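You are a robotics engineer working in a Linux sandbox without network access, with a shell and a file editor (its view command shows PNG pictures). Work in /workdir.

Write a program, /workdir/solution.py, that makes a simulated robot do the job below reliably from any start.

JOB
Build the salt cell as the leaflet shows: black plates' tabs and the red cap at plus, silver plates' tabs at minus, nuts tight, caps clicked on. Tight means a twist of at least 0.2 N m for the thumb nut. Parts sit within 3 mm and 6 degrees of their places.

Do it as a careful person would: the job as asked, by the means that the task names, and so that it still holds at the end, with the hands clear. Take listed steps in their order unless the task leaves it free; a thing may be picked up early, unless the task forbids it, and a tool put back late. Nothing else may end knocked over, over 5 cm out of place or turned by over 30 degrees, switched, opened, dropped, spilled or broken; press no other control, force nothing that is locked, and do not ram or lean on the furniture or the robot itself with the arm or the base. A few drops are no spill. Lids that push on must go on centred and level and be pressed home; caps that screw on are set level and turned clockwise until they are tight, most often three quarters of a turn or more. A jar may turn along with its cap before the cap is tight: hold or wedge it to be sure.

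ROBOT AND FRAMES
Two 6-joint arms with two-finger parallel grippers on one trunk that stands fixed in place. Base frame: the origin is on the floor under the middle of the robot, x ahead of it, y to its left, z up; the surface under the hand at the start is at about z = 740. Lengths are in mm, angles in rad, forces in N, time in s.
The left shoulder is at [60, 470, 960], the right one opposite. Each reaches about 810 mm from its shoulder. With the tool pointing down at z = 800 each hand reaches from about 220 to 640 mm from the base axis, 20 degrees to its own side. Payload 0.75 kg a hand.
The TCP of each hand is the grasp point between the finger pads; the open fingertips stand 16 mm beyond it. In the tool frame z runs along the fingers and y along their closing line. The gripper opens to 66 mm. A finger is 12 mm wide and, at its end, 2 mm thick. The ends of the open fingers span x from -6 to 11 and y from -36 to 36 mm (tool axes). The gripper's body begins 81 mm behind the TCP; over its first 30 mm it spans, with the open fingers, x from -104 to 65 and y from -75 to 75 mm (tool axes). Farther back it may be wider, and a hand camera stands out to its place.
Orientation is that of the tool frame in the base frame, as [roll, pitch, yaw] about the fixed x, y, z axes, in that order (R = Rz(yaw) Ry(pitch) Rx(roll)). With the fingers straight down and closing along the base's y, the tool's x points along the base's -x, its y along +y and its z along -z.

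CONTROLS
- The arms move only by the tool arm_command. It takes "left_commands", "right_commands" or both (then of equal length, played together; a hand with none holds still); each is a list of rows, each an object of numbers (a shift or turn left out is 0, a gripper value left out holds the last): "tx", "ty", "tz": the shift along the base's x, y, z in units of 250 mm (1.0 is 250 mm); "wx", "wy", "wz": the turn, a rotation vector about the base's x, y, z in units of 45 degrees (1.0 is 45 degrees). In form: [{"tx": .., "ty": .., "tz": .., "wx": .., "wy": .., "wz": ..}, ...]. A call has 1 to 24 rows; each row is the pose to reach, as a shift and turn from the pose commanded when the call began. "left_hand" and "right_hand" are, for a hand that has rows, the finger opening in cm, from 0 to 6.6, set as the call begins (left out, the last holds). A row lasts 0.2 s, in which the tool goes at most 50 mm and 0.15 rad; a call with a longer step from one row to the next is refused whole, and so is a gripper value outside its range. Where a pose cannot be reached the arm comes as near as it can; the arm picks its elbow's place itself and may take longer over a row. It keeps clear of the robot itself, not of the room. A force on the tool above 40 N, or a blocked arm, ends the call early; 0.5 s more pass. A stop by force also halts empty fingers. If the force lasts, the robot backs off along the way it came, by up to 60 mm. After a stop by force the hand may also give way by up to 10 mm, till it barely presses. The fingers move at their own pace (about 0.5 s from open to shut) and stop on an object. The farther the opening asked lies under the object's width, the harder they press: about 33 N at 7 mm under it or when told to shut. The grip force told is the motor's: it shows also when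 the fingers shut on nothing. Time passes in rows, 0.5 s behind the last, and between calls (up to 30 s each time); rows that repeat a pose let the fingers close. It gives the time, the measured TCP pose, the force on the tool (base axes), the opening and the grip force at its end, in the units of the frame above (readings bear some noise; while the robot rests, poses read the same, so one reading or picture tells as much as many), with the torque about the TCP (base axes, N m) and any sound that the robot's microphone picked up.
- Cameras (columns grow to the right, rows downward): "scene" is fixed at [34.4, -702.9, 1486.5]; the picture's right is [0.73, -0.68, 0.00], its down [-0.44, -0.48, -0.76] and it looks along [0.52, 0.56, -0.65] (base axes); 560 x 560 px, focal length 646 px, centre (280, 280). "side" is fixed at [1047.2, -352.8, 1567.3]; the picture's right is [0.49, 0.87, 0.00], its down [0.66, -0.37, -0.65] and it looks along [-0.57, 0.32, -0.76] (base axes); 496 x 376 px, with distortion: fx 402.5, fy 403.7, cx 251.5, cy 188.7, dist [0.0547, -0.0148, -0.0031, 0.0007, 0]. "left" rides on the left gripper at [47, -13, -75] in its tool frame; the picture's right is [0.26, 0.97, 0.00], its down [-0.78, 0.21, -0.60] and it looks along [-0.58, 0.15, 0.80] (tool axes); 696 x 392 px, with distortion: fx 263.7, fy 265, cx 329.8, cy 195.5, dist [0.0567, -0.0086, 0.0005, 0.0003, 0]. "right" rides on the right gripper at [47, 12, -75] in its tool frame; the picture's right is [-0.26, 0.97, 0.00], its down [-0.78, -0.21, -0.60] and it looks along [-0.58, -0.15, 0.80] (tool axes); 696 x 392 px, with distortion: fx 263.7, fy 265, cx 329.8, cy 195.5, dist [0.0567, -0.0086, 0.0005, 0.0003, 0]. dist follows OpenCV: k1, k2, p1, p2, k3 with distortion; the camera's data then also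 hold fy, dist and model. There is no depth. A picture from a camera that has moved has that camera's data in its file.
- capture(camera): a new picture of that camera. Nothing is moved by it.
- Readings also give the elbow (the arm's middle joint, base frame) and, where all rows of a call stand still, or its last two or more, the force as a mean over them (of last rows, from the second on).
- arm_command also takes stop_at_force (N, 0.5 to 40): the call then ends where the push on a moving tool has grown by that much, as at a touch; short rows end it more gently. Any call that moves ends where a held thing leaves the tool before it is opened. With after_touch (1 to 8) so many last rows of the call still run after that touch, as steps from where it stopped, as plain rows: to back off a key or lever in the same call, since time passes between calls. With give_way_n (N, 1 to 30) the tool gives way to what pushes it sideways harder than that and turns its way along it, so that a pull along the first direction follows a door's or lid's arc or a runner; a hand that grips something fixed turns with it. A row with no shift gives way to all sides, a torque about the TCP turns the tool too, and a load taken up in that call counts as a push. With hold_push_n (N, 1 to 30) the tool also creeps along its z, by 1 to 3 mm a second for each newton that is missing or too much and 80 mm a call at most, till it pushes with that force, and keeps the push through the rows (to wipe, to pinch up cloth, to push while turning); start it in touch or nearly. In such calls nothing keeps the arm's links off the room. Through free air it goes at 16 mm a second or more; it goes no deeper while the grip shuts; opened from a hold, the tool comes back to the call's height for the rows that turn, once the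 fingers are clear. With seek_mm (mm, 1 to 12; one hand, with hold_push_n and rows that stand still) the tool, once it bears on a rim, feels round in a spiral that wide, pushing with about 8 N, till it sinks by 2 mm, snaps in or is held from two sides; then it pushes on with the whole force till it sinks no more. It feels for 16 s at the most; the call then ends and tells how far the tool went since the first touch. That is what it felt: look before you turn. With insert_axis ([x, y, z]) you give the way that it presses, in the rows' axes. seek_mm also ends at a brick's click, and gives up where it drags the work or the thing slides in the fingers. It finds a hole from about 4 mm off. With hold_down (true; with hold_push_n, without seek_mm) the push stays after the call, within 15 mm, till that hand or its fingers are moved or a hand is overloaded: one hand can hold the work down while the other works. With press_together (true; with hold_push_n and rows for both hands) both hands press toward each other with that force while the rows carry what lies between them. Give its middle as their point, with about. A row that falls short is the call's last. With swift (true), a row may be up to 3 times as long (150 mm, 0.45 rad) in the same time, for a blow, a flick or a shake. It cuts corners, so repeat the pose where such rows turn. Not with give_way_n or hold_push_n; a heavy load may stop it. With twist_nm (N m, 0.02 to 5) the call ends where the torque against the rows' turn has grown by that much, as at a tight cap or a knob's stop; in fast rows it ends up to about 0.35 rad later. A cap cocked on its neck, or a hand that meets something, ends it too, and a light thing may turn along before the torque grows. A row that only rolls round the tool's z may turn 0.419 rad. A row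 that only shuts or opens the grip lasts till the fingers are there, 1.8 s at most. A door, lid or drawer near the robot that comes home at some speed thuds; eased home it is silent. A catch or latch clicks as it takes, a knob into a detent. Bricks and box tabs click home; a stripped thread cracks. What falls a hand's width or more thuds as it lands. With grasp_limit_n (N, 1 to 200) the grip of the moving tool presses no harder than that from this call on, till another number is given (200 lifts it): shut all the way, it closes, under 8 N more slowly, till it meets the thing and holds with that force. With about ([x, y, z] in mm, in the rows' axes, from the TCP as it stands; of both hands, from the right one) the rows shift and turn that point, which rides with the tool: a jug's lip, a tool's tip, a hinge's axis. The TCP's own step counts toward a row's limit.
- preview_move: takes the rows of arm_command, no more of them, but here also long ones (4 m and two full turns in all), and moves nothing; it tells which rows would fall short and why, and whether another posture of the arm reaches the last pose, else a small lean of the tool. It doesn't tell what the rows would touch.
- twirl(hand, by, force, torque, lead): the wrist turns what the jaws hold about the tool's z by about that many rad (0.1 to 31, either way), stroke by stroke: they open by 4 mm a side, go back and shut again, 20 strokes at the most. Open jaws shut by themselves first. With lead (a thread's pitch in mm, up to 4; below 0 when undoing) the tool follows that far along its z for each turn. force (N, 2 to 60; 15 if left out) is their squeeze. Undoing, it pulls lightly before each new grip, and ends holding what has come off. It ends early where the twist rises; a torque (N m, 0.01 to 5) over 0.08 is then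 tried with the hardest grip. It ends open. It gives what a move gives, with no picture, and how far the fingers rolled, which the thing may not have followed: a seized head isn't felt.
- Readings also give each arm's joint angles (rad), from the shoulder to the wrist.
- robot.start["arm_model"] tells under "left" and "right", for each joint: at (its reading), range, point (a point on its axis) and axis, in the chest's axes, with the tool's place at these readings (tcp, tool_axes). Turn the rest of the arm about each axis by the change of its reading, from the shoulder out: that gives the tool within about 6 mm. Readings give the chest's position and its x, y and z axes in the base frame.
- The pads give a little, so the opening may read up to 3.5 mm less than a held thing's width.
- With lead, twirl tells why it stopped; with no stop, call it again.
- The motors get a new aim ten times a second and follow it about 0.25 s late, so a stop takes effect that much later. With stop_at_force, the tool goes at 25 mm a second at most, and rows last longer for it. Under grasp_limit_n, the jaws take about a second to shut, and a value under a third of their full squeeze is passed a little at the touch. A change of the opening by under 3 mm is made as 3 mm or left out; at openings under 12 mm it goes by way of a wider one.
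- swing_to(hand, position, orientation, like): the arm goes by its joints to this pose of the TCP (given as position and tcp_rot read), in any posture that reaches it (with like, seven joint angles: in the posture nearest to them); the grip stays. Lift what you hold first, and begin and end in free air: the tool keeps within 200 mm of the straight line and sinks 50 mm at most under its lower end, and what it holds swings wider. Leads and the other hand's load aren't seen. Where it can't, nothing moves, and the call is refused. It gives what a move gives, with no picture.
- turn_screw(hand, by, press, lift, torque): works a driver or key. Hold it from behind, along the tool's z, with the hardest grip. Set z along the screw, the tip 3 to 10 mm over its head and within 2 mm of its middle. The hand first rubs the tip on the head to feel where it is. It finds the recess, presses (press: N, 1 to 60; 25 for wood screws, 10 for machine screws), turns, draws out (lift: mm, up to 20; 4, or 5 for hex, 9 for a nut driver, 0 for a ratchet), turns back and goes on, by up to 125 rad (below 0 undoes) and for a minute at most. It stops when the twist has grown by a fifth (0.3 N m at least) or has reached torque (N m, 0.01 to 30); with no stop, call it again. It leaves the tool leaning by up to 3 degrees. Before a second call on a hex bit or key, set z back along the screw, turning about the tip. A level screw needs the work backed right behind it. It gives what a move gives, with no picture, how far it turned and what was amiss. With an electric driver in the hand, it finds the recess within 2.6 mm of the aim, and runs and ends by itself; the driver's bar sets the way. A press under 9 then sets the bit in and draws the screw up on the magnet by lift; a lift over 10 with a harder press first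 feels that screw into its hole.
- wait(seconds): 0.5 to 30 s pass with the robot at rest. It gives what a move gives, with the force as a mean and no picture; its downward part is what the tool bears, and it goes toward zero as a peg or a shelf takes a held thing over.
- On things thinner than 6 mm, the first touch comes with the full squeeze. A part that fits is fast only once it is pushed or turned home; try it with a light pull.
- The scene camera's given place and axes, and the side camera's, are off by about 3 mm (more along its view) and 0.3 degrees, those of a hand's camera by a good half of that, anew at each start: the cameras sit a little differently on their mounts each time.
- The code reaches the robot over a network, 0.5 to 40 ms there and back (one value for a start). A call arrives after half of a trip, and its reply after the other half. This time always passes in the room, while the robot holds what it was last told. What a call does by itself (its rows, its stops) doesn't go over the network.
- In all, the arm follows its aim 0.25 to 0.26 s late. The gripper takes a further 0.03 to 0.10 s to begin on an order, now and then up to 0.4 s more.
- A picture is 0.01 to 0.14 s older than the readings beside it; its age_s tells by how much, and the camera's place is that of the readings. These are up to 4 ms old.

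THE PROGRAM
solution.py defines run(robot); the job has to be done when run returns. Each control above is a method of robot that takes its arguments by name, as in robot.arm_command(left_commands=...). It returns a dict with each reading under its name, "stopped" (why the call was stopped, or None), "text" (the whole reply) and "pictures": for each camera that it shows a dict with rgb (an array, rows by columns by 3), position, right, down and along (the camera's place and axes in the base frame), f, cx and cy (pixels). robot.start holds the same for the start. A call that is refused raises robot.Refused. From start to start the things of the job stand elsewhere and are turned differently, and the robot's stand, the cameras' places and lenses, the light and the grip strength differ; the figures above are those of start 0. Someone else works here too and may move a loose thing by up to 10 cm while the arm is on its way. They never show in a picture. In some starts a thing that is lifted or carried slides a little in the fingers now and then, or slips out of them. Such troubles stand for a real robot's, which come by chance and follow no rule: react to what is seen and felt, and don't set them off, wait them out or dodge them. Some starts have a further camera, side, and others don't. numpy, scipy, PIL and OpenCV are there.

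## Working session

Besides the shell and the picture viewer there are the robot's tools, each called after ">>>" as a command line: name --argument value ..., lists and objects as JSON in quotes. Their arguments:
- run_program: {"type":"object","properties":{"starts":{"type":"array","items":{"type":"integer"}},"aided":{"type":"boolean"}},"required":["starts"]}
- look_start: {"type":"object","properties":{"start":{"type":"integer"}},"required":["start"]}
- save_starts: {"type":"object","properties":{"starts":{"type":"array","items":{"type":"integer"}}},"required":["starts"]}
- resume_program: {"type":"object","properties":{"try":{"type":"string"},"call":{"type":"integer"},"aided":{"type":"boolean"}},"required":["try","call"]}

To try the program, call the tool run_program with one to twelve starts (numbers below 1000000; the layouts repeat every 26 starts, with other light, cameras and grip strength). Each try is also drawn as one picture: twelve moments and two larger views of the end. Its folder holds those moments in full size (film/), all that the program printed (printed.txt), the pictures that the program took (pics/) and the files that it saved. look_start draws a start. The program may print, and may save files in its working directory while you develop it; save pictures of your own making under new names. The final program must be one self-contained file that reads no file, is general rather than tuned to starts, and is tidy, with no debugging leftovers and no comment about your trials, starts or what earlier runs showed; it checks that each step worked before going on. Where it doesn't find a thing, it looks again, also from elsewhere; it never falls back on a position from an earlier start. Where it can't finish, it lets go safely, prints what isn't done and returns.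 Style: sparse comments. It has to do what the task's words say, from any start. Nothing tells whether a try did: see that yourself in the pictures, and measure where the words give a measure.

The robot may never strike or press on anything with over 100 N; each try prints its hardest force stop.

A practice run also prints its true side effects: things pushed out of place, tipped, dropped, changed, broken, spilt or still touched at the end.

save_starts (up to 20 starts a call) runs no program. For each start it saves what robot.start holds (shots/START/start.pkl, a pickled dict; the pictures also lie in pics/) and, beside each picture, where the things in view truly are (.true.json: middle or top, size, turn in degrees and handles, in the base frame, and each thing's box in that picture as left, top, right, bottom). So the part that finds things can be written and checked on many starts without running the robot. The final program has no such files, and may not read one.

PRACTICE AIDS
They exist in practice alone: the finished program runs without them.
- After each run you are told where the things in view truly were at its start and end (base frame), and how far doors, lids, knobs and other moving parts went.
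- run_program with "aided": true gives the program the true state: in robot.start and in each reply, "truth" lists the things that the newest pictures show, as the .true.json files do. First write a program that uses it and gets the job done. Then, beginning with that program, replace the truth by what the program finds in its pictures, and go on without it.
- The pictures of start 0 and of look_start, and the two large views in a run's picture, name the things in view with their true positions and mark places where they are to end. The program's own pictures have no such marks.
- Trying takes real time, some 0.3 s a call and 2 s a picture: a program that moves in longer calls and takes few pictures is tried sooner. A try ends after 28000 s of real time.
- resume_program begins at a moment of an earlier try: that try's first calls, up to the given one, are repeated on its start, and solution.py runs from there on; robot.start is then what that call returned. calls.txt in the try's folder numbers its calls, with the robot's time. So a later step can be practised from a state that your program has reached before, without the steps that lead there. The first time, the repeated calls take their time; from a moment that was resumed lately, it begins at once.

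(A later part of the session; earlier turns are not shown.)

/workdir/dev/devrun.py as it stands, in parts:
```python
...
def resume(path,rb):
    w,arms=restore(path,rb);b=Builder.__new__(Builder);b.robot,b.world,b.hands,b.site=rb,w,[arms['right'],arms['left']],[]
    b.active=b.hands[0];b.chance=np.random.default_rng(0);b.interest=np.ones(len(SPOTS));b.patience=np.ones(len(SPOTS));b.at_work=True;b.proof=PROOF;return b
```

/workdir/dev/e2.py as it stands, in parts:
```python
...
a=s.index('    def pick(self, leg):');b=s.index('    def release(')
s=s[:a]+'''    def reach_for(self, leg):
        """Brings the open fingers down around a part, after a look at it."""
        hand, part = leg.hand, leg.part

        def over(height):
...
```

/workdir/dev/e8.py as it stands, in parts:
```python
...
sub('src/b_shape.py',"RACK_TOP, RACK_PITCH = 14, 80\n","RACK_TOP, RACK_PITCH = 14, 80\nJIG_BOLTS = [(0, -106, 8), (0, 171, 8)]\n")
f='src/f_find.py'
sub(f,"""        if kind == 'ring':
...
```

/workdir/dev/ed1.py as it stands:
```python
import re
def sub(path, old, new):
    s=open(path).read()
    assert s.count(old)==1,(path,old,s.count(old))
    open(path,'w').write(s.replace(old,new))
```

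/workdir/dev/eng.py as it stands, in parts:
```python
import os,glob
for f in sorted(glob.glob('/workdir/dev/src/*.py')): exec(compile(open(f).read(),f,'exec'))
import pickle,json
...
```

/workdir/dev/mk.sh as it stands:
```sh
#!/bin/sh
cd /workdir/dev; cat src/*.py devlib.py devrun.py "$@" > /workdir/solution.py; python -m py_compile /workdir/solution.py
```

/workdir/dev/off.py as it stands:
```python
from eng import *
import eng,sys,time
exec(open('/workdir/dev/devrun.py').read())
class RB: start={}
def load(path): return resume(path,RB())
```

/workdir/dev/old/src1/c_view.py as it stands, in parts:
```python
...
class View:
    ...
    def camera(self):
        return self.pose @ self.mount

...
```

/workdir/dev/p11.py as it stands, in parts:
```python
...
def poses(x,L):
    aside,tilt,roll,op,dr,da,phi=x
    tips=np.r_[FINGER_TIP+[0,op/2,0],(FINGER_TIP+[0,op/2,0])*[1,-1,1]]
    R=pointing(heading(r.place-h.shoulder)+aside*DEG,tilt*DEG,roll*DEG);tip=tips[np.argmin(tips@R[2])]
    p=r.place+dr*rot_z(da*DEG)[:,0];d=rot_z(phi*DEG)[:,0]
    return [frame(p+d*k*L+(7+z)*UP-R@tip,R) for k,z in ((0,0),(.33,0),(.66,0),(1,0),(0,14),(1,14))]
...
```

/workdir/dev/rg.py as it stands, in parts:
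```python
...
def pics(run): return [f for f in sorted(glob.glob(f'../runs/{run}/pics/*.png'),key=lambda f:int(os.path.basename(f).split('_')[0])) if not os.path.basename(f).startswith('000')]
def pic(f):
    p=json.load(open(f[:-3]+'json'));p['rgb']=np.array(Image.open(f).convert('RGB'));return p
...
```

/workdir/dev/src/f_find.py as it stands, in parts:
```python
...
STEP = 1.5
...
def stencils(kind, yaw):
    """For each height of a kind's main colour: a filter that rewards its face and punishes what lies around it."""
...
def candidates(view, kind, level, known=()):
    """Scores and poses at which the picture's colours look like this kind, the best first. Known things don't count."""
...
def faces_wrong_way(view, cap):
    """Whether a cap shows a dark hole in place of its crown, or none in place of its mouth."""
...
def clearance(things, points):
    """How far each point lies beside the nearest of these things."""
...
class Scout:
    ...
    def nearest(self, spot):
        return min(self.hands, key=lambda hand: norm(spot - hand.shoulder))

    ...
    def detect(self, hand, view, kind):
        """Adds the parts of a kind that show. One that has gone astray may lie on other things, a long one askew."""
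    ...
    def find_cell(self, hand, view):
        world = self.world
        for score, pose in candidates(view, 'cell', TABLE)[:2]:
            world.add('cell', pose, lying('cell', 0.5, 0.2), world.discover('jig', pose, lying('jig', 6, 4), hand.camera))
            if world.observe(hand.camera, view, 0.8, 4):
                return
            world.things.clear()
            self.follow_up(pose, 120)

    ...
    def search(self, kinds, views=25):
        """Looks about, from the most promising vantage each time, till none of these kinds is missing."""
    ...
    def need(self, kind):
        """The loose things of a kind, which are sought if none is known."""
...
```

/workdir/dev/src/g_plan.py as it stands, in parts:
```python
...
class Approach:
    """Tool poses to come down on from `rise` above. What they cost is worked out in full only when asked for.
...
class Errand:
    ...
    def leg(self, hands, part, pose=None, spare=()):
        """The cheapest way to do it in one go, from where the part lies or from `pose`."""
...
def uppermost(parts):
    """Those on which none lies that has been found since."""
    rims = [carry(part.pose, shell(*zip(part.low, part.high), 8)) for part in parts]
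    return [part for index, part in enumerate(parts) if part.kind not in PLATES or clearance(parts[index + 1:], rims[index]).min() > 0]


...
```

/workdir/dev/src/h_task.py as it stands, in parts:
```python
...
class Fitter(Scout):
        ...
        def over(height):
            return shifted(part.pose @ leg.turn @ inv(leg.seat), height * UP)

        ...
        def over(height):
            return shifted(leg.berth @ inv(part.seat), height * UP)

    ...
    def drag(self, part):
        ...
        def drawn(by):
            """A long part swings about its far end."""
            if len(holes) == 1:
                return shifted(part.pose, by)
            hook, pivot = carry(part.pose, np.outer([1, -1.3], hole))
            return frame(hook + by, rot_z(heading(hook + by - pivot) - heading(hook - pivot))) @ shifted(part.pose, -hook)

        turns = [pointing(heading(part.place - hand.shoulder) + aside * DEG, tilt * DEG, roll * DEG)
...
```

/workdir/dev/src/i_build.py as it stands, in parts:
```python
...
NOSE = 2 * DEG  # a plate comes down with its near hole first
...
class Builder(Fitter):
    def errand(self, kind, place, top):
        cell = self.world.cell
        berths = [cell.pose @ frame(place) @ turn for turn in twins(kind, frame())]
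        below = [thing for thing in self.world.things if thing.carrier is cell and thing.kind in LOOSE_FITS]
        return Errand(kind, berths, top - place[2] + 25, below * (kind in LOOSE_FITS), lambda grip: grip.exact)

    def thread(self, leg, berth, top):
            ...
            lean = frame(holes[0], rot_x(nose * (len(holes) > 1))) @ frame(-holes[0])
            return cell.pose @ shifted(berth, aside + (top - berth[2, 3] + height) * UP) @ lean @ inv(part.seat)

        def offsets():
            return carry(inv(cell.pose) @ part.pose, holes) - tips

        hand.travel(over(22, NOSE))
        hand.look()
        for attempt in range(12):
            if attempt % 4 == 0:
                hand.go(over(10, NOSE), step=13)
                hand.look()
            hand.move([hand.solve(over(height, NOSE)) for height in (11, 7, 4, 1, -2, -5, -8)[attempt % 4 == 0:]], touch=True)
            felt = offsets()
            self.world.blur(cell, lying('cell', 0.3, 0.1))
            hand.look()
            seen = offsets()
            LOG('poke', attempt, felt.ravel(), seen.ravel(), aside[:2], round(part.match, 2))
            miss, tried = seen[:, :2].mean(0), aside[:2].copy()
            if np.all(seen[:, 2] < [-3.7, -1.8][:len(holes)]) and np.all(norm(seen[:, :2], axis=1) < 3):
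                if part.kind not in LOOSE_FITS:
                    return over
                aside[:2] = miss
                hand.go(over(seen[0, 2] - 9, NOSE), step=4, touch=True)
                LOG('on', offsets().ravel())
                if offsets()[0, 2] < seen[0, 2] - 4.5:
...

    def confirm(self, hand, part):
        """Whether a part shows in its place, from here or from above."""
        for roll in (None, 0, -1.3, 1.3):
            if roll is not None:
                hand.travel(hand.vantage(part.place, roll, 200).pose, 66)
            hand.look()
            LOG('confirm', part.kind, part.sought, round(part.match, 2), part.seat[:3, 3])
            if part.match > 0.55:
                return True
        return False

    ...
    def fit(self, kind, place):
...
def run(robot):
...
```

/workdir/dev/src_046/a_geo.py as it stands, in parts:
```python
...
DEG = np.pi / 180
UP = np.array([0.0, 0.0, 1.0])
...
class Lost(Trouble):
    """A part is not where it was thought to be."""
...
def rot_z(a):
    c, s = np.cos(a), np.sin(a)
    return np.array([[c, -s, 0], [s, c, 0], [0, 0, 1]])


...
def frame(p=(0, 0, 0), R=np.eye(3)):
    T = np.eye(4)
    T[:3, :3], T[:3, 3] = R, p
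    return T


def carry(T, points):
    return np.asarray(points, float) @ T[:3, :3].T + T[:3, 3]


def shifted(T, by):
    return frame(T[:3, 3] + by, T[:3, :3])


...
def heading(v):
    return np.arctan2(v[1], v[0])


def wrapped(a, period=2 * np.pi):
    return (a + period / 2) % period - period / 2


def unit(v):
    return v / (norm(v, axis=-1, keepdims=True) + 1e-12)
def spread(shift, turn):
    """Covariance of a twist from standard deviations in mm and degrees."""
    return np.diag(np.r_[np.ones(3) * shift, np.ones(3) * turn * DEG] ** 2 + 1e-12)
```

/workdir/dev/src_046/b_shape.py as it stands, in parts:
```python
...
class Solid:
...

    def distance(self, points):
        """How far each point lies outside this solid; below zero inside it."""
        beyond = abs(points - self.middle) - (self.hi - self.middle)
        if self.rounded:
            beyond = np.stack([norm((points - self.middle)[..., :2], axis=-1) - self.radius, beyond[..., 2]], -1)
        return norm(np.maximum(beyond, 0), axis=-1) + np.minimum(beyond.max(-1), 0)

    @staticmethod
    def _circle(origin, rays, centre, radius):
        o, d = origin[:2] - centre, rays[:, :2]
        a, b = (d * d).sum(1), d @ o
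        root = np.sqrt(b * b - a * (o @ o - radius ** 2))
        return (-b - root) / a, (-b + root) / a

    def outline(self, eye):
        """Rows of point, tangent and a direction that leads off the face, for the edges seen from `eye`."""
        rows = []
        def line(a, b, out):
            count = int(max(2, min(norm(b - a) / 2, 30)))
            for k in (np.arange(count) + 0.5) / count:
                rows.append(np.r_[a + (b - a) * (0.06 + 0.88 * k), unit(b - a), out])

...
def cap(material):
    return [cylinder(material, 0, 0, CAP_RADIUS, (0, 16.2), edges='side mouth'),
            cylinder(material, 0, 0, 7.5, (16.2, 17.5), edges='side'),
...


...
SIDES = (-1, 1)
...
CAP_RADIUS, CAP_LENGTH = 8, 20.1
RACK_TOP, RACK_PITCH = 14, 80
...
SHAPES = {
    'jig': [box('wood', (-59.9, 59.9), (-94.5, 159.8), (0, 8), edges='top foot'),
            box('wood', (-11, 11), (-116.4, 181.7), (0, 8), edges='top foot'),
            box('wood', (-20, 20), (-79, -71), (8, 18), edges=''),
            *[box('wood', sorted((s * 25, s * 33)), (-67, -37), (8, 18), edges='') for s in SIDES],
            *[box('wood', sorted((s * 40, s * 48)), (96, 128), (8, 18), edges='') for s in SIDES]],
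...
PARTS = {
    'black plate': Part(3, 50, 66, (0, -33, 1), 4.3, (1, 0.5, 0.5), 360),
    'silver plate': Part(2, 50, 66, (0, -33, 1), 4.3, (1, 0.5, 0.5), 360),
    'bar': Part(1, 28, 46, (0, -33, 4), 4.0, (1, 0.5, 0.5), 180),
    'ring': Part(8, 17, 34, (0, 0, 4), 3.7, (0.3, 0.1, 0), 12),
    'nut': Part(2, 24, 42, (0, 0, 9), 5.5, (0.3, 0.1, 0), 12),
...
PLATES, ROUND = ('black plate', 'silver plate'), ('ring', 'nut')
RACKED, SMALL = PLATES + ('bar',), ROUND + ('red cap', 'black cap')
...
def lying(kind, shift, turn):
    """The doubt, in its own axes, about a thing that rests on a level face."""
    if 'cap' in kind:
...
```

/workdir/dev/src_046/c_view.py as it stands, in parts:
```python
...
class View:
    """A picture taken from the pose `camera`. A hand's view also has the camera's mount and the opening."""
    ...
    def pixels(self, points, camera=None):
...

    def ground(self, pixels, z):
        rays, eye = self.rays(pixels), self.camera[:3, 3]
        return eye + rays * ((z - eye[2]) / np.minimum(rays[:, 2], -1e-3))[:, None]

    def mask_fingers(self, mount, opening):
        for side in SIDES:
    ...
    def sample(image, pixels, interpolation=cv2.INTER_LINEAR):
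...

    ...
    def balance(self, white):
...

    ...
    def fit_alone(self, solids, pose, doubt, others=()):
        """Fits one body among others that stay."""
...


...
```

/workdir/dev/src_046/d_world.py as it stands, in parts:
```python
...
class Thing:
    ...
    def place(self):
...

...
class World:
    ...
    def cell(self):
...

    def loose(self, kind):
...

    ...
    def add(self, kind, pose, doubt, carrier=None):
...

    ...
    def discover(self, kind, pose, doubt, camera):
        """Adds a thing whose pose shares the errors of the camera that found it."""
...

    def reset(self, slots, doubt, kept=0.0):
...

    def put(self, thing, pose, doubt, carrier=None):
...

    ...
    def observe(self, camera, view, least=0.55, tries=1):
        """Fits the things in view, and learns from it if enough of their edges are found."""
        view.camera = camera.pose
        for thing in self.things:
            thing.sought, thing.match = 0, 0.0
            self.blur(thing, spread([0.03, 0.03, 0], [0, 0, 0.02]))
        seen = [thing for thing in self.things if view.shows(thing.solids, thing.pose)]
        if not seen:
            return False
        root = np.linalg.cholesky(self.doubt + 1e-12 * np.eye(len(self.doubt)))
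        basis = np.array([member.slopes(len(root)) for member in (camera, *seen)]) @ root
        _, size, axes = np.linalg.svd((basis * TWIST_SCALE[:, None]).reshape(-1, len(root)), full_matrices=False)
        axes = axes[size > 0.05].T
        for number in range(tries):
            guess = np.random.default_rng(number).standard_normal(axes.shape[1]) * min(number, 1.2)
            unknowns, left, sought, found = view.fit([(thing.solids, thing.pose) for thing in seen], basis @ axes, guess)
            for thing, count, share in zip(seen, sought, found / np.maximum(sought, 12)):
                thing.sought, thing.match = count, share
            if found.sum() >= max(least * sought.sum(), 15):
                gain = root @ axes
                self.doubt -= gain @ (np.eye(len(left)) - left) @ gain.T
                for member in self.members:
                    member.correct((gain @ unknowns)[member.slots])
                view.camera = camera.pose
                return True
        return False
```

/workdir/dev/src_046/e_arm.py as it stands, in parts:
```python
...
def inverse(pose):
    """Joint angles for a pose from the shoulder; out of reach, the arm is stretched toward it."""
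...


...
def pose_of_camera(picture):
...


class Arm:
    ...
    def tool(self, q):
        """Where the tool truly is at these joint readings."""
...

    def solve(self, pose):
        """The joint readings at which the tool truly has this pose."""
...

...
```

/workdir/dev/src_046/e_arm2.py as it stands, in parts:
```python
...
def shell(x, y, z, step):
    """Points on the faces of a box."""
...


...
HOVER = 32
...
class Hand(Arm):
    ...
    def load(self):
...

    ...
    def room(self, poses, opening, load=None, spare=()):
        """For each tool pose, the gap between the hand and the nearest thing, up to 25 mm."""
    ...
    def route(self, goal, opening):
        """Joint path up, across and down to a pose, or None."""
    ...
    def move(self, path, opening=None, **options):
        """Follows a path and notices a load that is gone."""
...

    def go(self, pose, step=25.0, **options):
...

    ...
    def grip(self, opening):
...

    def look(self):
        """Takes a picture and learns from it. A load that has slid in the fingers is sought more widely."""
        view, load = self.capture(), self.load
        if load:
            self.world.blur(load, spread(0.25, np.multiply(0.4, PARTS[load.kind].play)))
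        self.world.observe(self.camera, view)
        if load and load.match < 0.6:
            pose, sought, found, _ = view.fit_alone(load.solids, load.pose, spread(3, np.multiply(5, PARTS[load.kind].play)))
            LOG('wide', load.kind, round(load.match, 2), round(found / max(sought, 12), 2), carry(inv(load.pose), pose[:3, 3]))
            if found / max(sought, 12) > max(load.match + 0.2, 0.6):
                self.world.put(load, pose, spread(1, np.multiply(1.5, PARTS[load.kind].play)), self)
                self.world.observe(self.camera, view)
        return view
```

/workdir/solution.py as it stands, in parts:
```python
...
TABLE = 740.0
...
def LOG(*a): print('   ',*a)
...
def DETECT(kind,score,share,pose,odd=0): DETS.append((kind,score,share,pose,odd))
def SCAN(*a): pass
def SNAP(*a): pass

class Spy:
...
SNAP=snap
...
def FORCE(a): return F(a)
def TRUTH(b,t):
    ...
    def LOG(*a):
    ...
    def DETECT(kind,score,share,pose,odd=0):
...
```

View /workdir/v/a.png

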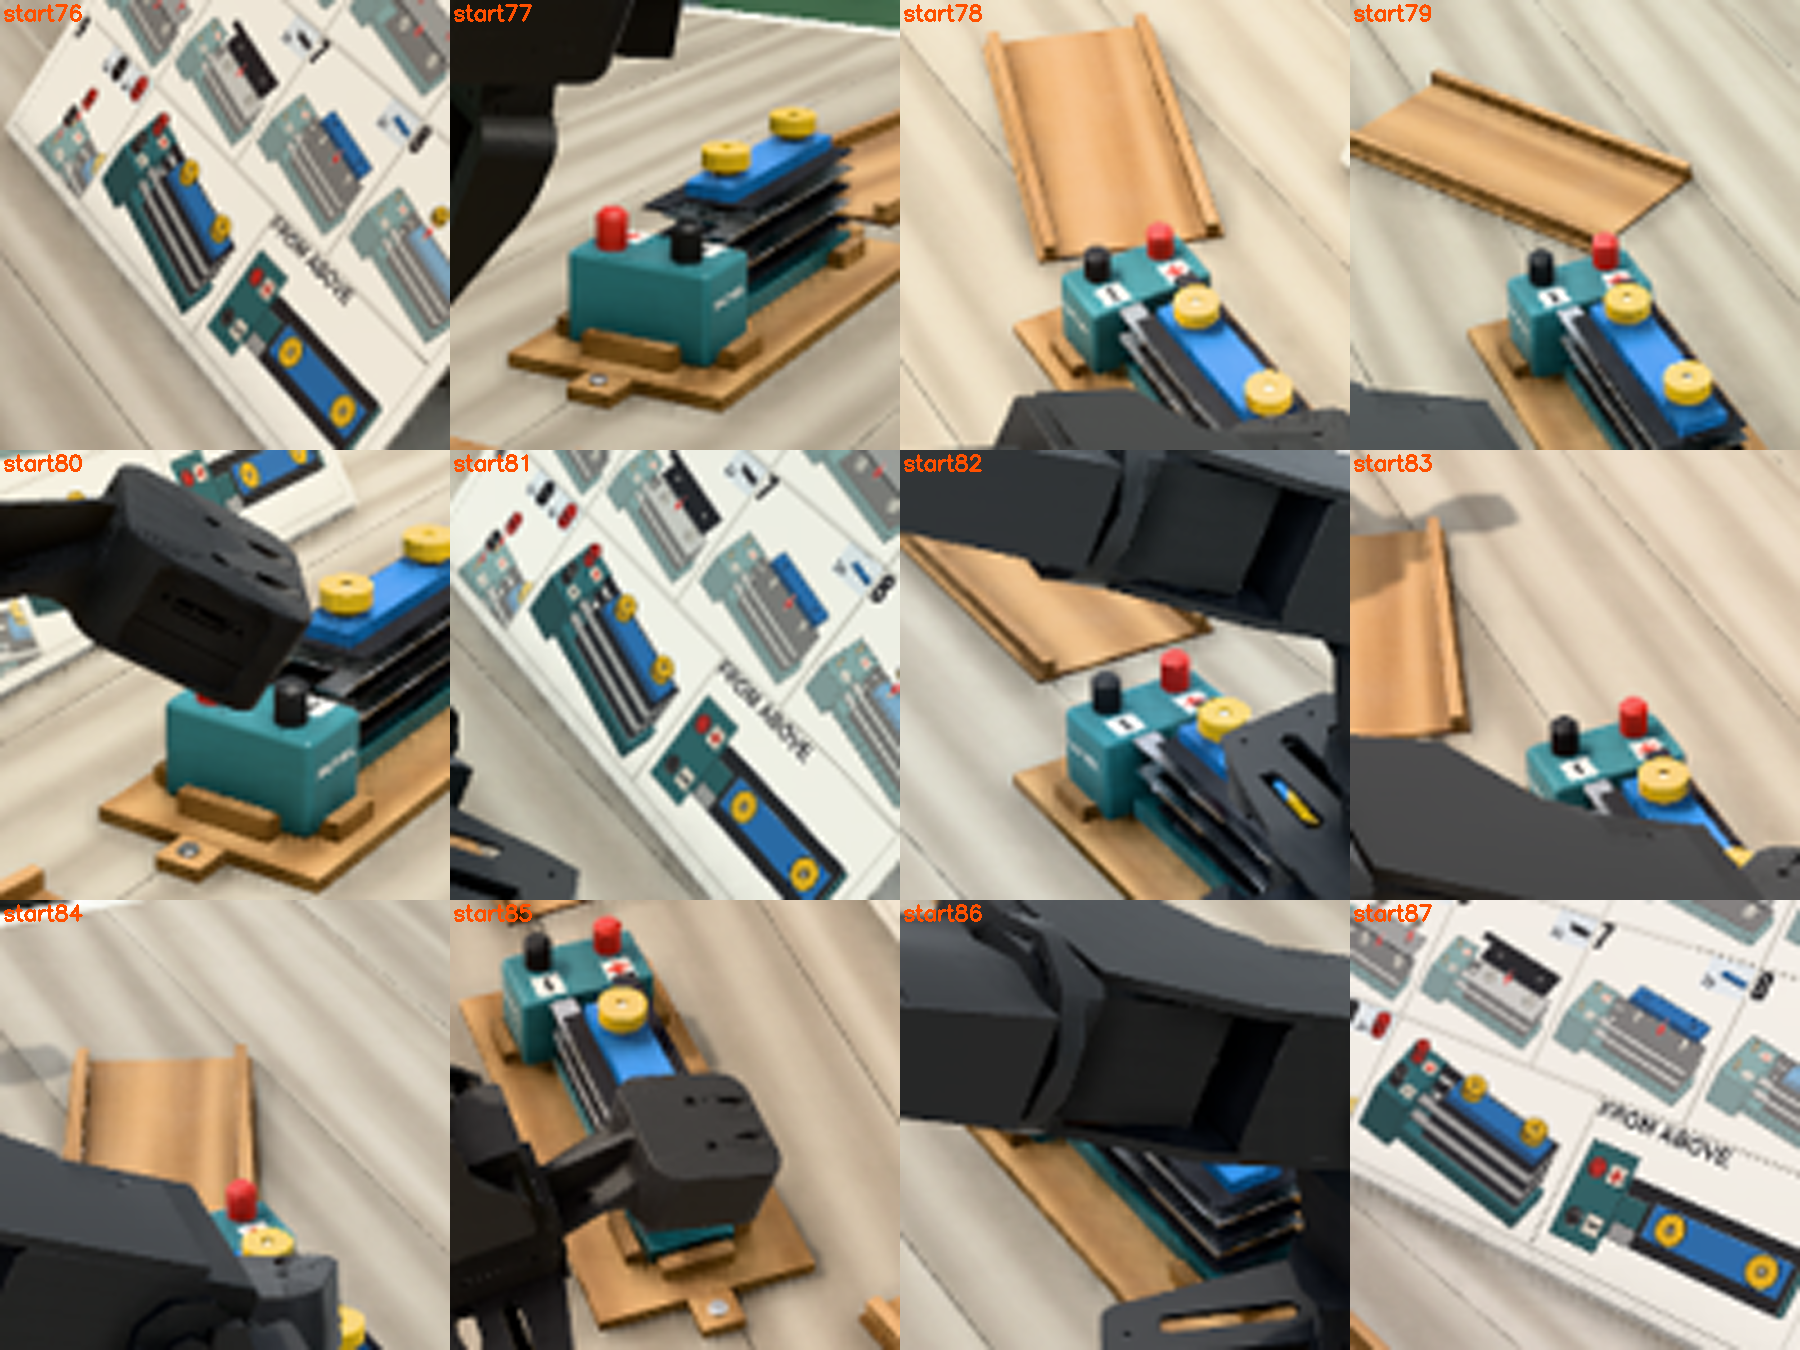

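```bash
cd /workdir/dev; cp -r src src_047; python - <<'E'
from ed1 import sub
sub('src/f_find.py',"for score, pose in candidates(view, 'cell', TABLE)[:2]:","for _, pose in candidates(view, 'cell', TABLE)[:2]:")
E
cat > fin.py <<'E'
import glob,re,ast,builtins
text=''.join(open(f).read() for f in sorted(glob.glob('/workdir/dev/src/*.py')))
text=re.sub(r" +else:\n +LOG\('free'.*\n",'',text)
text=re.sub(r"(?m)^ +(LOG|DETECT|SCAN|SNAP)\(.*\n",'',text)
assert not re.search(r'\b(LOG|DETECT|SCAN|SNAP|FORCE|TRUTH)\b|truth|open\(',text)
open('/workdir/solution.py','w').write(text)
tree=ast.parse(text)
# unused names
names=[n.id for n in ast.walk(tree) if isinstance(n,ast.Name) and isinstance(n.ctx,ast.Load)]+[n.attr for n in ast.walk(tree) if isinstance(n,ast.Attribute) and isinstance(n.ctx,ast.Load)]
for n in ast.walk(tree):
    if isinstance(n,(ast.FunctionDef,ast.ClassDef)) and n.name not in names and not n.name.startswith('__'): print('unused def',n.name)
    if isinstance(n,ast.alias) and (n.asname or n.name) not in names: print('unused import',n.name)
    if isinstance(n,ast.Attribute) and isinstance(n.ctx,ast.Store) and n.attr not in names: print('unused attr',n.attr)
    if isinstance(n,ast.FunctionDef):
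        st={x.id for x in ast.walk(n) if isinstance(x,ast.Name) and isinstance(x.ctx,ast.Store)}|{a.arg for a in n.args.args}
        ld={x.id for x in ast.walk(n) if isinstance(x,ast.Name) and isinstance(x.ctx,ast.Load)}
        if st-ld-{'_'}: print('unused local',n.name,st-ld-{'_'})
for n in tree.body:
    if isinstance(n,ast.Assign):
        for x in ast.walk(n.targets[0]):
            if isinstance(x,ast.Name) and x.id not in names: print('unused global',x.id)
L=text.splitlines();print(len(L),'lines;',sum(len(l)>120 for l in L),'over 120;',sum(len(l)>130 for l in L),'over 130')
E
python fin.py; awk 'length>120 {print FILENAME":"FNR": "$0}' src/*.py | grep -v "LOG(" | cut -c1-220
```

```text
unused def wrapped
unused def run
unused def ground
unused local thread {'felt'}
unused local confirm {'self'}
1982 lines; 37 over 120; 6 over 130
src/b_shape.py:156: # How many there are, the width between the pads, the opening to come down with, the pinched spot, that spot's height over
src/c_view.py:163:         weight = weight * at ** 2 / (at ** 2 + 0.07 ** 2) / (1 + (inner / 3) ** 4) / (1 + np.exp(np.clip(2 * (inner - outer), -9, 9)))
src/c_view.py:187:                 J[own] += np.c_[gain[own], np.cross(points[own] - poses[index + 1][:3, 3], gain[own])] @ basis[index + 1]
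src/c_view.py:202:         unknowns, _, sought, found = self.fit([(solids, pose), *[(other.solids, other.pose) for other in others]], basis)
src/d_world.py:109:             unknowns, left, sought, found = view.fit([(thing.solids, thing.pose) for thing in seen], basis @ axes, guess)
src/e_arm.py:42:     return np.array([*q[:3], np.arctan2(M[1, 2], M[0, 2]), np.arccos(np.clip(M[2, 2], -1, 1)), np.arctan2(M[2, 1], -M[2, 0])])
src/e_arm.py:55:     return np.array([0, 3 * elbow + 2 * wrist + 100 * across, 2 * wrist + 100 * across, 100 * roll, 100 * pitch, 0]) / 300
src/e_arm.py:102:         self.way, self.unsure = np.zeros(6), 0.9  # how the joints last turned, and how much of a miss to put down to the aim
src/e_arm.py:174:         """Leads the joints along a path, after `pause` rows for the fingers. Without a touch it learns from its miss."""
src/e_arm2.py:79:         over = [(1.2 - q[2]) / 0.2, (0.58 - q[4]) / 0.1, (abs(q[3]) - 2.0) / 0.4, (abs(q[5]) - 2.6) / 0.15, (q[1] - 1.0) / 0.1]
src/e_arm2.py:91:         return [self.solve(pose)] + self.line(pose, knee, 30)[:bool(rise)] + self.line(knee, top, 40)[:9 * (rise > 25 or pull + more > 0)]
src/e_arm2.py:137:         if load and opening is None and (self.opening < PARTS[load.kind].width - 7 or 'left the tool' in (stopped or '')):
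src/e_arm2.py:185:             pose, sought, found, _ = view.fit_alone(load.solids, load.pose, spread(3, np.multiply(5, PARTS[load.kind].play)))
src/f_find.py:8: SHADOW = 0.41  # a shadow may have the black cap's edges, so its colour's score may fall only this far short of that share
src/f_find.py:23:     spots = np.stack(np.meshgrid(*[np.arange(-half, half + 1) * STEP] * 2, [0], indexing='ij'), -1)[:, :, 0] @ rot_z(yaw)
src/f_find.py:30:         hole = np.any([norm(spots[..., :2] - (x, y), axis=-1) < r - 0.5 for x, y, r in faces[0].holes] or [gap > 999], 0)
src/f_find.py:64:     beside = [(side * (SHAPES[kind][0].hi[0] + gap), y, -4) for side in SIDES for gap in (4, 9) for y in range(-40, 41, 10)]
src/f_find.py:93:     middles = np.array([(x, y, CAP_LENGTH * (facing > 0)) for x, y in product(np.arange(-3.5, 3.6, 0.5), repeat=2)])[:, None]
src/f_find.py:94:     hole, rim = (view.sample(view.image, view.pixels(carry(cap.pose, middles + radius * circle))).mean(-1) for radius in (1.5, 4.6))
src/f_find.py:114:     bodies = [(SHAPES[kind], fit.pose)] + [(other.solids, other.pose) for other in others if other.kind == kind in PLATES]
src/f_find.py:159:         for score, pose in candidates(view, kind, TABLE + RACK_TOP * (kind in RACKED), alike)[:4 + 2 * PARTS[kind].count]:
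src/f_find.py:161:             bases = alike + [thing for thing in world.things if thing.kind == 'jig' or self.at_work and thing.kind != kind]
src/f_find.py:179:             world.add('cell', pose, lying('cell', 0.5, 0.2), world.discover('jig', pose, lying('jig', 6, 4), hand.camera))
src/f_find.py:217:                 for hand, roll in product({self.nearest(spot), self.nearest(spot + self.active.shoulder * [0, 0.3, 0])}, (0, -1.4, 1.4, -2.6, 2.6)):
src/f_find.py:258:             self.world.add('rack', frame((*middle[:2], TABLE), row[0].pose[:3, :3]), lying('rack', 1, 1), self.world.cell.carrier)
src/g_plan.py:41:             cost = ((tilt - (10 if shallow else 33)) / 20) ** 2 + max(2 * (end - 1), 8 * (1 - end)) + 2 * bool(cant) + (side not in SIDES)
src/g_plan.py:66:                 gap = self.hand.room([shifted(pose, self.short * UP) for pose in column], self.opening, spare=self.spare).min()
src/g_plan.py:101:                 start = Approach(hand, [pose @ turn @ inv(grip.seat) for turn in turns], opening, HOVER, [part, *spare], short)
src/g_plan.py:152:     return [part for index, part in enumerate(parts) if part.kind not in PLATES or clearance(parts[index + 1:], rims[index]).min() > 0]
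src/h_task.py:119:         rim, obstacles = shell(*zip(part.low, part.high), 8), [thing for thing in self.obstacles(part) if thing.kind != 'rack']
src/h_task.py:130:             return frame(hook + by, rot_z(heading(hook + by - pivot) - heading(hook - pivot))) @ shifted(part.pose, -hook)
src/h_task.py:137:         ways = [50 * rot_z(a * DEG)[0] for a in range(0, 360, 15)] if len(holes) == 1 else np.outer((-22, 22), part.pose[:3, 0])
src/h_task.py:218:             parts = sorted(uppermost(self.need(errand.kind)), key=lambda part: norm(part.place - self.hands[0].shoulder))
src/h_task.py:243:             ending = Approach(hand, [berth @ inv(part.seat) for berth in berths], PARTS[part.kind].opening, HOVER, [part])
src/i_build.py:51:             hand.move([hand.solve(over(height, NOSE)) for height in (11, 7, 4, 1, -2, -5, -8)[attempt % 4 == 0:]], touch=True)
src/i_build.py:192:         """Turns the shut fingers along tool poses and brings them back open. Gives the twist after each piece of the way.
src/i_build.py:209:         """Turns a nut till the twist has stood well above that of its free run. The pads slip before the thread is at risk.
```

```bash
cd /workdir/dev; python - <<'E'
from ed1 import sub
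S=lambda f,a,b: sub('src/'+f+'.py',a,b)
S('a_geo','''def wrapped(a, period=2 * np.pi):
    return (a + period / 2) % period - period / 2


''','')
S('c_view','''    def ground(self, pixels, z):
        rays, eye = self.rays(pixels), self.camera[:3, 3]
        return eye + rays * ((z - eye[2]) / np.minimum(rays[:, 2], -1e-3))[:, None]

''','')
S('b_shape','''# How many there are, the width between the pads, the opening to come down with, the pinched spot, that spot's height over
# the fingertips, how freely it turns in the grip about its own axes, and the turn (degrees) that leaves it the same.''',
'''# How many there are, the width between the pads, the opening to come down with, the pinched spot, its height over the
# fingertips, how freely the part turns in the grip about its own axes, and the turn (degrees) that leaves it the same.''')
S('c_view','''        weight = weight * at ** 2 / (at ** 2 + 0.07 ** 2) / (1 + (inner / 3) ** 4) / (1 + np.exp(np.clip(2 * (inner - outer), -9, 9)))
''','''        weight = weight * at ** 2 / (at ** 2 + 0.07 ** 2) / (1 + (inner / 3) ** 4)
        weight /= 1 + np.exp(np.clip(2 * (inner - outer), -9, 9))
''')
S('c_view','''                J[own] += np.c_[gain[own], np.cross(points[own] - poses[index + 1][:3, 3], gain[own])] @ basis[index + 1]
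''','''                levers = points[own] - poses[index + 1][:3, 3]
                J[own] += np.c_[gain[own], np.cross(levers, gain[own])] @ basis[index + 1]
''')
S('c_view','''        unknowns, _, sought, found = self.fit([(solids, pose), *[(other.solids, other.pose) for other in others]], basis)
''','''        bodies = [(solids, pose)] + [(other.solids, other.pose) for other in others]
        unknowns, _, sought, found = self.fit(bodies, basis)
''')
S('d_world','''        axes = axes[size > 0.05].T
''','''        axes, bodies = axes[size > 0.05].T, [(thing.solids, thing.pose) for thing in seen]
''')
S('d_world','''view.fit([(thing.solids, thing.pose) for thing in seen], basis @ axes, guess)''','''view.fit(bodies, basis @ axes, guess)''')
S('e_arm','''    return np.array([*q[:3], np.arctan2(M[1, 2], M[0, 2]), np.arccos(np.clip(M[2, 2], -1, 1)), np.arctan2(M[2, 1], -M[2, 0])])
''','''    wrist = np.arctan2(M[1, 2], M[0, 2]), np.arccos(np.clip(M[2, 2], -1, 1)), np.arctan2(M[2, 1], -M[2, 0])
    return np.array([*q[:3], *wrist])
''')
S('e_arm','''    return np.array([0, 3 * elbow + 2 * wrist + 100 * across, 2 * wrist + 100 * across, 100 * roll, 100 * pitch, 0]) / 300
''','''    forearm = 2 * wrist + 100 * across
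    return np.array([0, 3 * elbow + forearm, forearm, 100 * roll, 100 * pitch, 0]) / 300
''')
S('e_arm','''        self.way, self.unsure = np.zeros(6), 0.9  # how the joints last turned, and how much of a miss to put down to the aim
''','''        self.way = np.zeros(6)  # how each joint last turned
        self.unsure = 0.9  # how much of a miss to put down to the aim
''')
S('e_arm','''"""Leads the joints along a path, after `pause` rows for the fingers. Without a touch it learns from its miss."""''',
'''"""Leads the joints along a path, after `pause` rows for the fingers. In free air it learns from its miss."""''')
S('e_arm2','''        over = [(1.2 - q[2]) / 0.2, (0.58 - q[4]) / 0.1, (abs(q[3]) - 2.0) / 0.4, (abs(q[5]) - 2.6) / 0.15, (q[1] - 1.0) / 0.1]
''','''        over = [(q[1] - 1.0) / 0.1, (1.2 - q[2]) / 0.2, (abs(q[3]) - 2.0) / 0.4,
                (0.58 - q[4]) / 0.1, (abs(q[5]) - 2.6) / 0.15]
''')
S('e_arm2','''        return [self.solve(pose)] + self.line(pose, knee, 30)[:bool(rise)] + self.line(knee, top, 40)[:9 * (rise > 25 or pull + more > 0)]
''','''        path = [self.solve(pose)]
        if rise:
            path += self.line(pose, knee, 30)[:1]
        if rise > 25 or pull + more > 0:
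            path += self.line(knee, top, 40)[:9]
        return path
''')
S('e_arm2','''        if load and opening is None and (self.opening < PARTS[load.kind].width - 7 or 'left the tool' in (stopped or '')):
            raise Lost(load, 'slipped out of the fingers')
''','''        if load and opening is None:
            if self.opening < PARTS[load.kind].width - 7 or 'left the tool' in (stopped or ''):
                raise Lost(load, 'slipped out of the fingers')
''')
S('e_arm2','''            pose, sought, found, _ = view.fit_alone(load.solids, load.pose, spread(3, np.multiply(5, PARTS[load.kind].play)))
''','''            play = np.array(PARTS[load.kind].play)
            pose, sought, found, _ = view.fit_alone(load.solids, load.pose, spread(3, 5 * play))
''')
S('e_arm2','''self.world.put(load, pose, spread(1, np.multiply(1.5, PARTS[load.kind].play)), self)''','''self.world.put(load, pose, spread(1, 1.5 * play), self)''')
S('f_find','''SHADOW = 0.41  # a shadow may have the black cap's edges, so its colour's score may fall only this far short of that share''',
'''SHADOW = 0.41  # a shadow may have the black cap's edges, so its colour may score only this much under that share''')
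S('f_find','''    spots = np.stack(np.meshgrid(*[np.arange(-half, half + 1) * STEP] * 2, [0], indexing='ij'), -1)[:, :, 0] @ rot_z(yaw)
''','''    marks = np.arange(-half, half + 1) * STEP
    spots = np.stack(np.meshgrid(marks, marks, [0], indexing='ij'), -1)[:, :, 0] @ rot_z(yaw)
''')
S('f_find','''        hole = np.any([norm(spots[..., :2] - (x, y), axis=-1) < r - 0.5 for x, y, r in faces[0].holes] or [gap > 999], 0)
''','''        hole = np.zeros_like(face)
        for x, y, radius in faces[0].holes:
            hole |= norm(spots[..., :2] - (x, y), axis=-1) < radius - 0.5
''')
S('f_find','''    beside = [(side * (SHAPES[kind][0].hi[0] + gap), y, -4) for side in SIDES for gap in (4, 9) for y in range(-40, 41, 10)]
''','''    edge = SHAPES[kind][0].hi[0]
    beside = [(side * (edge + gap), y, -4) for side, gap, y in product(SIDES, (4, 9), range(-40, 41, 10))]
''')
S('f_find','''    middles = np.array([(x, y, CAP_LENGTH * (facing > 0)) for x, y in product(np.arange(-3.5, 3.6, 0.5), repeat=2)])[:, None]
    hole, rim = (view.sample(view.image, view.pixels(carry(cap.pose, middles + radius * circle))).mean(-1) for radius in (1.5, 4.6))
''','''    marks = np.arange(-3.5, 3.6, 0.5)
    middles = np.array(list(product(marks, marks, [CAP_LENGTH * (facing > 0)])))[:, None]
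    hole, rim = (view.sample(view.image, view.pixels(carry(cap.pose, middles + radius * circle))).mean(-1)
                 for radius in (1.5, 4.6))
''')
S('f_find','''    bodies = [(SHAPES[kind], fit.pose)] + [(other.solids, other.pose) for other in others if other.kind == kind in PLATES]
''','''    bodies = [(SHAPES[kind], fit.pose)]
    bodies += [(other.solids, other.pose) for other in others if other.kind == kind and kind in PLATES]
''')
S('f_find','''        for score, pose in candidates(view, kind, TABLE + RACK_TOP * (kind in RACKED), alike)[:4 + 2 * PARTS[kind].count]:
''','''        level = TABLE + RACK_TOP * (kind in RACKED)
        for score, pose in candidates(view, kind, level, alike)[:4 + 2 * PARTS[kind].count]:
''')
S('f_find','''            bases = alike + [thing for thing in world.things if thing.kind == 'jig' or self.at_work and thing.kind != kind]
''','''            bases = alike + [thing for thing in world.things
                             if thing.kind == 'jig' or self.at_work and thing.kind != kind]
''')
S('f_find','''            world.add('cell', pose, lying('cell', 0.5, 0.2), world.discover('jig', pose, lying('jig', 6, 4), hand.camera))
''','''            jig = world.discover('jig', pose, lying('jig', 6, 4), hand.camera)
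            world.add('cell', pose, lying('cell', 0.5, 0.2), jig)
''')
S('f_find','''                for hand, roll in product({self.nearest(spot), self.nearest(spot + self.active.shoulder * [0, 0.3, 0])}, (0, -1.4, 1.4, -2.6, 2.6)):
''','''                hands = {self.nearest(spot), self.nearest(spot + self.active.shoulder * [0, 0.3, 0])}
                for hand, roll in product(hands, (0, -1.4, 1.4, -2.6, 2.6)):
''')
S('f_find','''            self.world.add('rack', frame((*middle[:2], TABLE), row[0].pose[:3, :3]), lying('rack', 1, 1), self.world.cell.carrier)
''','''            pose = frame((*middle[:2], TABLE), row[0].pose[:3, :3])
            self.world.add('rack', pose, lying('rack', 1, 1), self.world.cell.carrier)
''')
S('g_plan','''            cost = ((tilt - (10 if shallow else 33)) / 20) ** 2 + max(2 * (end - 1), 8 * (1 - end)) + 2 * bool(cant) + (side not in SIDES)
''','''            cost = ((tilt - (10 if shallow else 33)) / 20) ** 2 + max(2 * (end - 1), 8 * (1 - end))
            cost += 2 * bool(cant) + (side not in SIDES)
''')
S('g_plan','''                gap = self.hand.room([shifted(pose, self.short * UP) for pose in column], self.opening, spare=self.spare).min()
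''','''                higher = [shifted(pose, self.short * UP) for pose in column]
                gap = self.hand.room(higher, self.opening, spare=self.spare).min()
''')
S('g_plan','''                start = Approach(hand, [pose @ turn @ inv(grip.seat) for turn in turns], opening, HOVER, [part, *spare], short)
''','''                poses = [pose @ turn @ inv(grip.seat) for turn in turns]
                start = Approach(hand, poses, opening, HOVER, [part, *spare], short)
''')
S('g_plan','''    return [part for index, part in enumerate(parts) if part.kind not in PLATES or clearance(parts[index + 1:], rims[index]).min() > 0]
''','''    return [part for index, part in enumerate(parts)
            if part.kind not in PLATES or clearance(parts[index + 1:], rims[index]).min() > 0]
''')
S('h_task','''        rim, obstacles = shell(*zip(part.low, part.high), 8), [thing for thing in self.obstacles(part) if thing.kind != 'rack']
''','''        rim = shell(*zip(part.low, part.high), 8)
        obstacles = [thing for thing in self.obstacles(part) if thing.kind != 'rack']
''')
S('h_task','''            return frame(hook + by, rot_z(heading(hook + by - pivot) - heading(hook - pivot))) @ shifted(part.pose, -hook)
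''','''            swing = heading(hook + by - pivot) - heading(hook - pivot)
            return frame(hook + by, rot_z(swing)) @ shifted(part.pose, -hook)
''')
S('h_task','''        ways = [50 * rot_z(a * DEG)[0] for a in range(0, 360, 15)] if len(holes) == 1 else np.outer((-22, 22), part.pose[:3, 0])
''','''        if len(holes) == 1:
            ways = [50 * rot_z(a * DEG)[0] for a in range(0, 360, 15)]
        else:
            ways = np.outer((-22, 22), part.pose[:3, 0])
''')
S('h_task','''            parts = sorted(uppermost(self.need(errand.kind)), key=lambda part: norm(part.place - self.hands[0].shoulder))
''','''            parts = uppermost(self.need(errand.kind))
            parts.sort(key=lambda part: norm(part.place - self.hands[0].shoulder))
''')
S('h_task','''            ending = Approach(hand, [berth @ inv(part.seat) for berth in berths], PARTS[part.kind].opening, HOVER, [part])
''','''            poses = [berth @ inv(part.seat) for berth in berths]
            ending = Approach(hand, poses, PARTS[part.kind].opening, HOVER, [part])
''')
S('i_build','''        for attempt in range(12):
            if attempt % 4 == 0:
                hand.go(over(10, NOSE), step=13)
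                hand.look()
            hand.move([hand.solve(over(height, NOSE)) for height in (11, 7, 4, 1, -2, -5, -8)[attempt % 4 == 0:]], touch=True)
            felt = offsets()
''','''        for attempt in range(12):
            heights = [11, 7, 4, 1, -2, -5, -8]
            if attempt % 4 == 0:
                hand.go(over(10, NOSE), step=13)
                hand.look()
                heights.pop(0)
            hand.move([hand.solve(over(height, NOSE)) for height in heights], touch=True)
''')
S('i_build',"LOG('poke', attempt, felt.ravel(), seen.ravel()","LOG('poke', attempt, seen.ravel()")
S('i_build','''"""Turns the shut fingers along tool poses and brings them back open. Gives the twist after each piece of the way.''',
'''"""Turns the shut fingers along tool poses and brings them back open. Gives the twist after each piece.''')
S('i_build','''        """Turns a nut till the twist has stood well above that of its free run. The pads slip before the thread is at risk.

        A stretched arm feels only part of the twist, so less of it will do once the nut has long been down.
''','''        """Turns a nut till the twist has stood well above that of its free run.

        The pads slip before the thread is at risk. A stretched arm feels only part of the twist, so less of it
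        will do once the nut has long been down.
''')
S('i_build','''    def confirm(self, hand, part):''','''    @staticmethod
    def confirm(hand, part):''')
E
python fin.py; cat > t22.py <<'E'
import glob,sys,types,pickle,numpy as np,os
def mod(d):
    m={'__name__':'m'+d}
    for f in sorted(glob.glob(d+'/*.py')): exec(compile(open(f).read(),f,'exec'),m)
    for f in ('devlib.py','devrun.py'): exec(open(f).read(),m)
    return m
A,B=mod('src_047'),mod('src')
from rg import pics,pic
class RB: start={}
out=[]
for m in (A,B):
    g=types.SimpleNamespace(**m);r=[]
    b=g.resume('../runs/047_start83/cal.pkl',RB());w=b.world
    for k in g.PARTS: r.append(sum(float(abs(x).sum()) for _,x in g.stencils(k,.3)))
    for k,pl in [('black plate',(0,0,28)),('ring',(0,40,30)),('red cap',(21,121,58)),('nut',(0,40,78))]:
        e=b.errand(k,pl,90)
        for p in w.loose(k)[:2]:
            l=e.leg(b.hands,p);r.append(l.cost)
            if l.cost<np.inf: r.append(np.sum(l.hand.route(g.shifted(p.pose@l.turn@np.linalg.inv(l.seat),32*g.UP),66) or 0))
    for f in pics('047_start83')[1:8:2]:
        h=[h for h in b.hands if h.side in f][0];p=pic(f)
        h.q=g.inverse(g.shifted(g.pose_of_camera(p)@np.linalg.inv(h.camera.seat),-h.shoulder));h.pose=h.tool(h.q);w.reset(slice(h.slots.start+18,h.slots.stop),g.spread(2,.4))
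        v=g.View(p,h.camera.pose,h.camera.seat,66);v.balance(h.white);r.append(w.observe(h.camera,v));r.append(h.errors.sum())
        for t in w.loose('red cap'): r.append(g.faces_wrong_way(v,t))
        for t in [t for t in w.things[2:] if t.sought>20]: w.things.remove(t)
        for k in g.PARTS: b.detect(h,v,k)
        r.append(sum(t.place.sum() for t in w.things))
    out.append(np.array(r,float))
print(len(out[0]),np.nanmax(abs(np.nan_to_num(out[0],posinf=0)-np.nan_to_num(out[1],posinf=0))))
E
python t22.py | tail -1
```

```text
unused def run
2014 lines; 0 over 120; 0 over 130
35 4.912617423968868e-08src_047/f_find.py:95: RuntimeWarning: invalid value encountered in divide
  shade = np.min(hole.mean(1) / np.percentile(rim, 15, axis=1))
src/f_find.py:101: RuntimeWarning: invalid value encountered in divide
  shade = np.min(hole.mean(1) / np.percentile(rim, 15, axis=1))
```

```bash
cd /workdir/dev; python fin.py; python -m py_compile /workdir/solution.py; cp /workdir/solution.py final_048.py; md5sum /workdir/solution.py
```

```text
unused def run
2014 lines; 0 over 120; 0 over 130
b9eb0164c96d7d5a9e1496b9f54f3ffc  /workdir/solution.py
```

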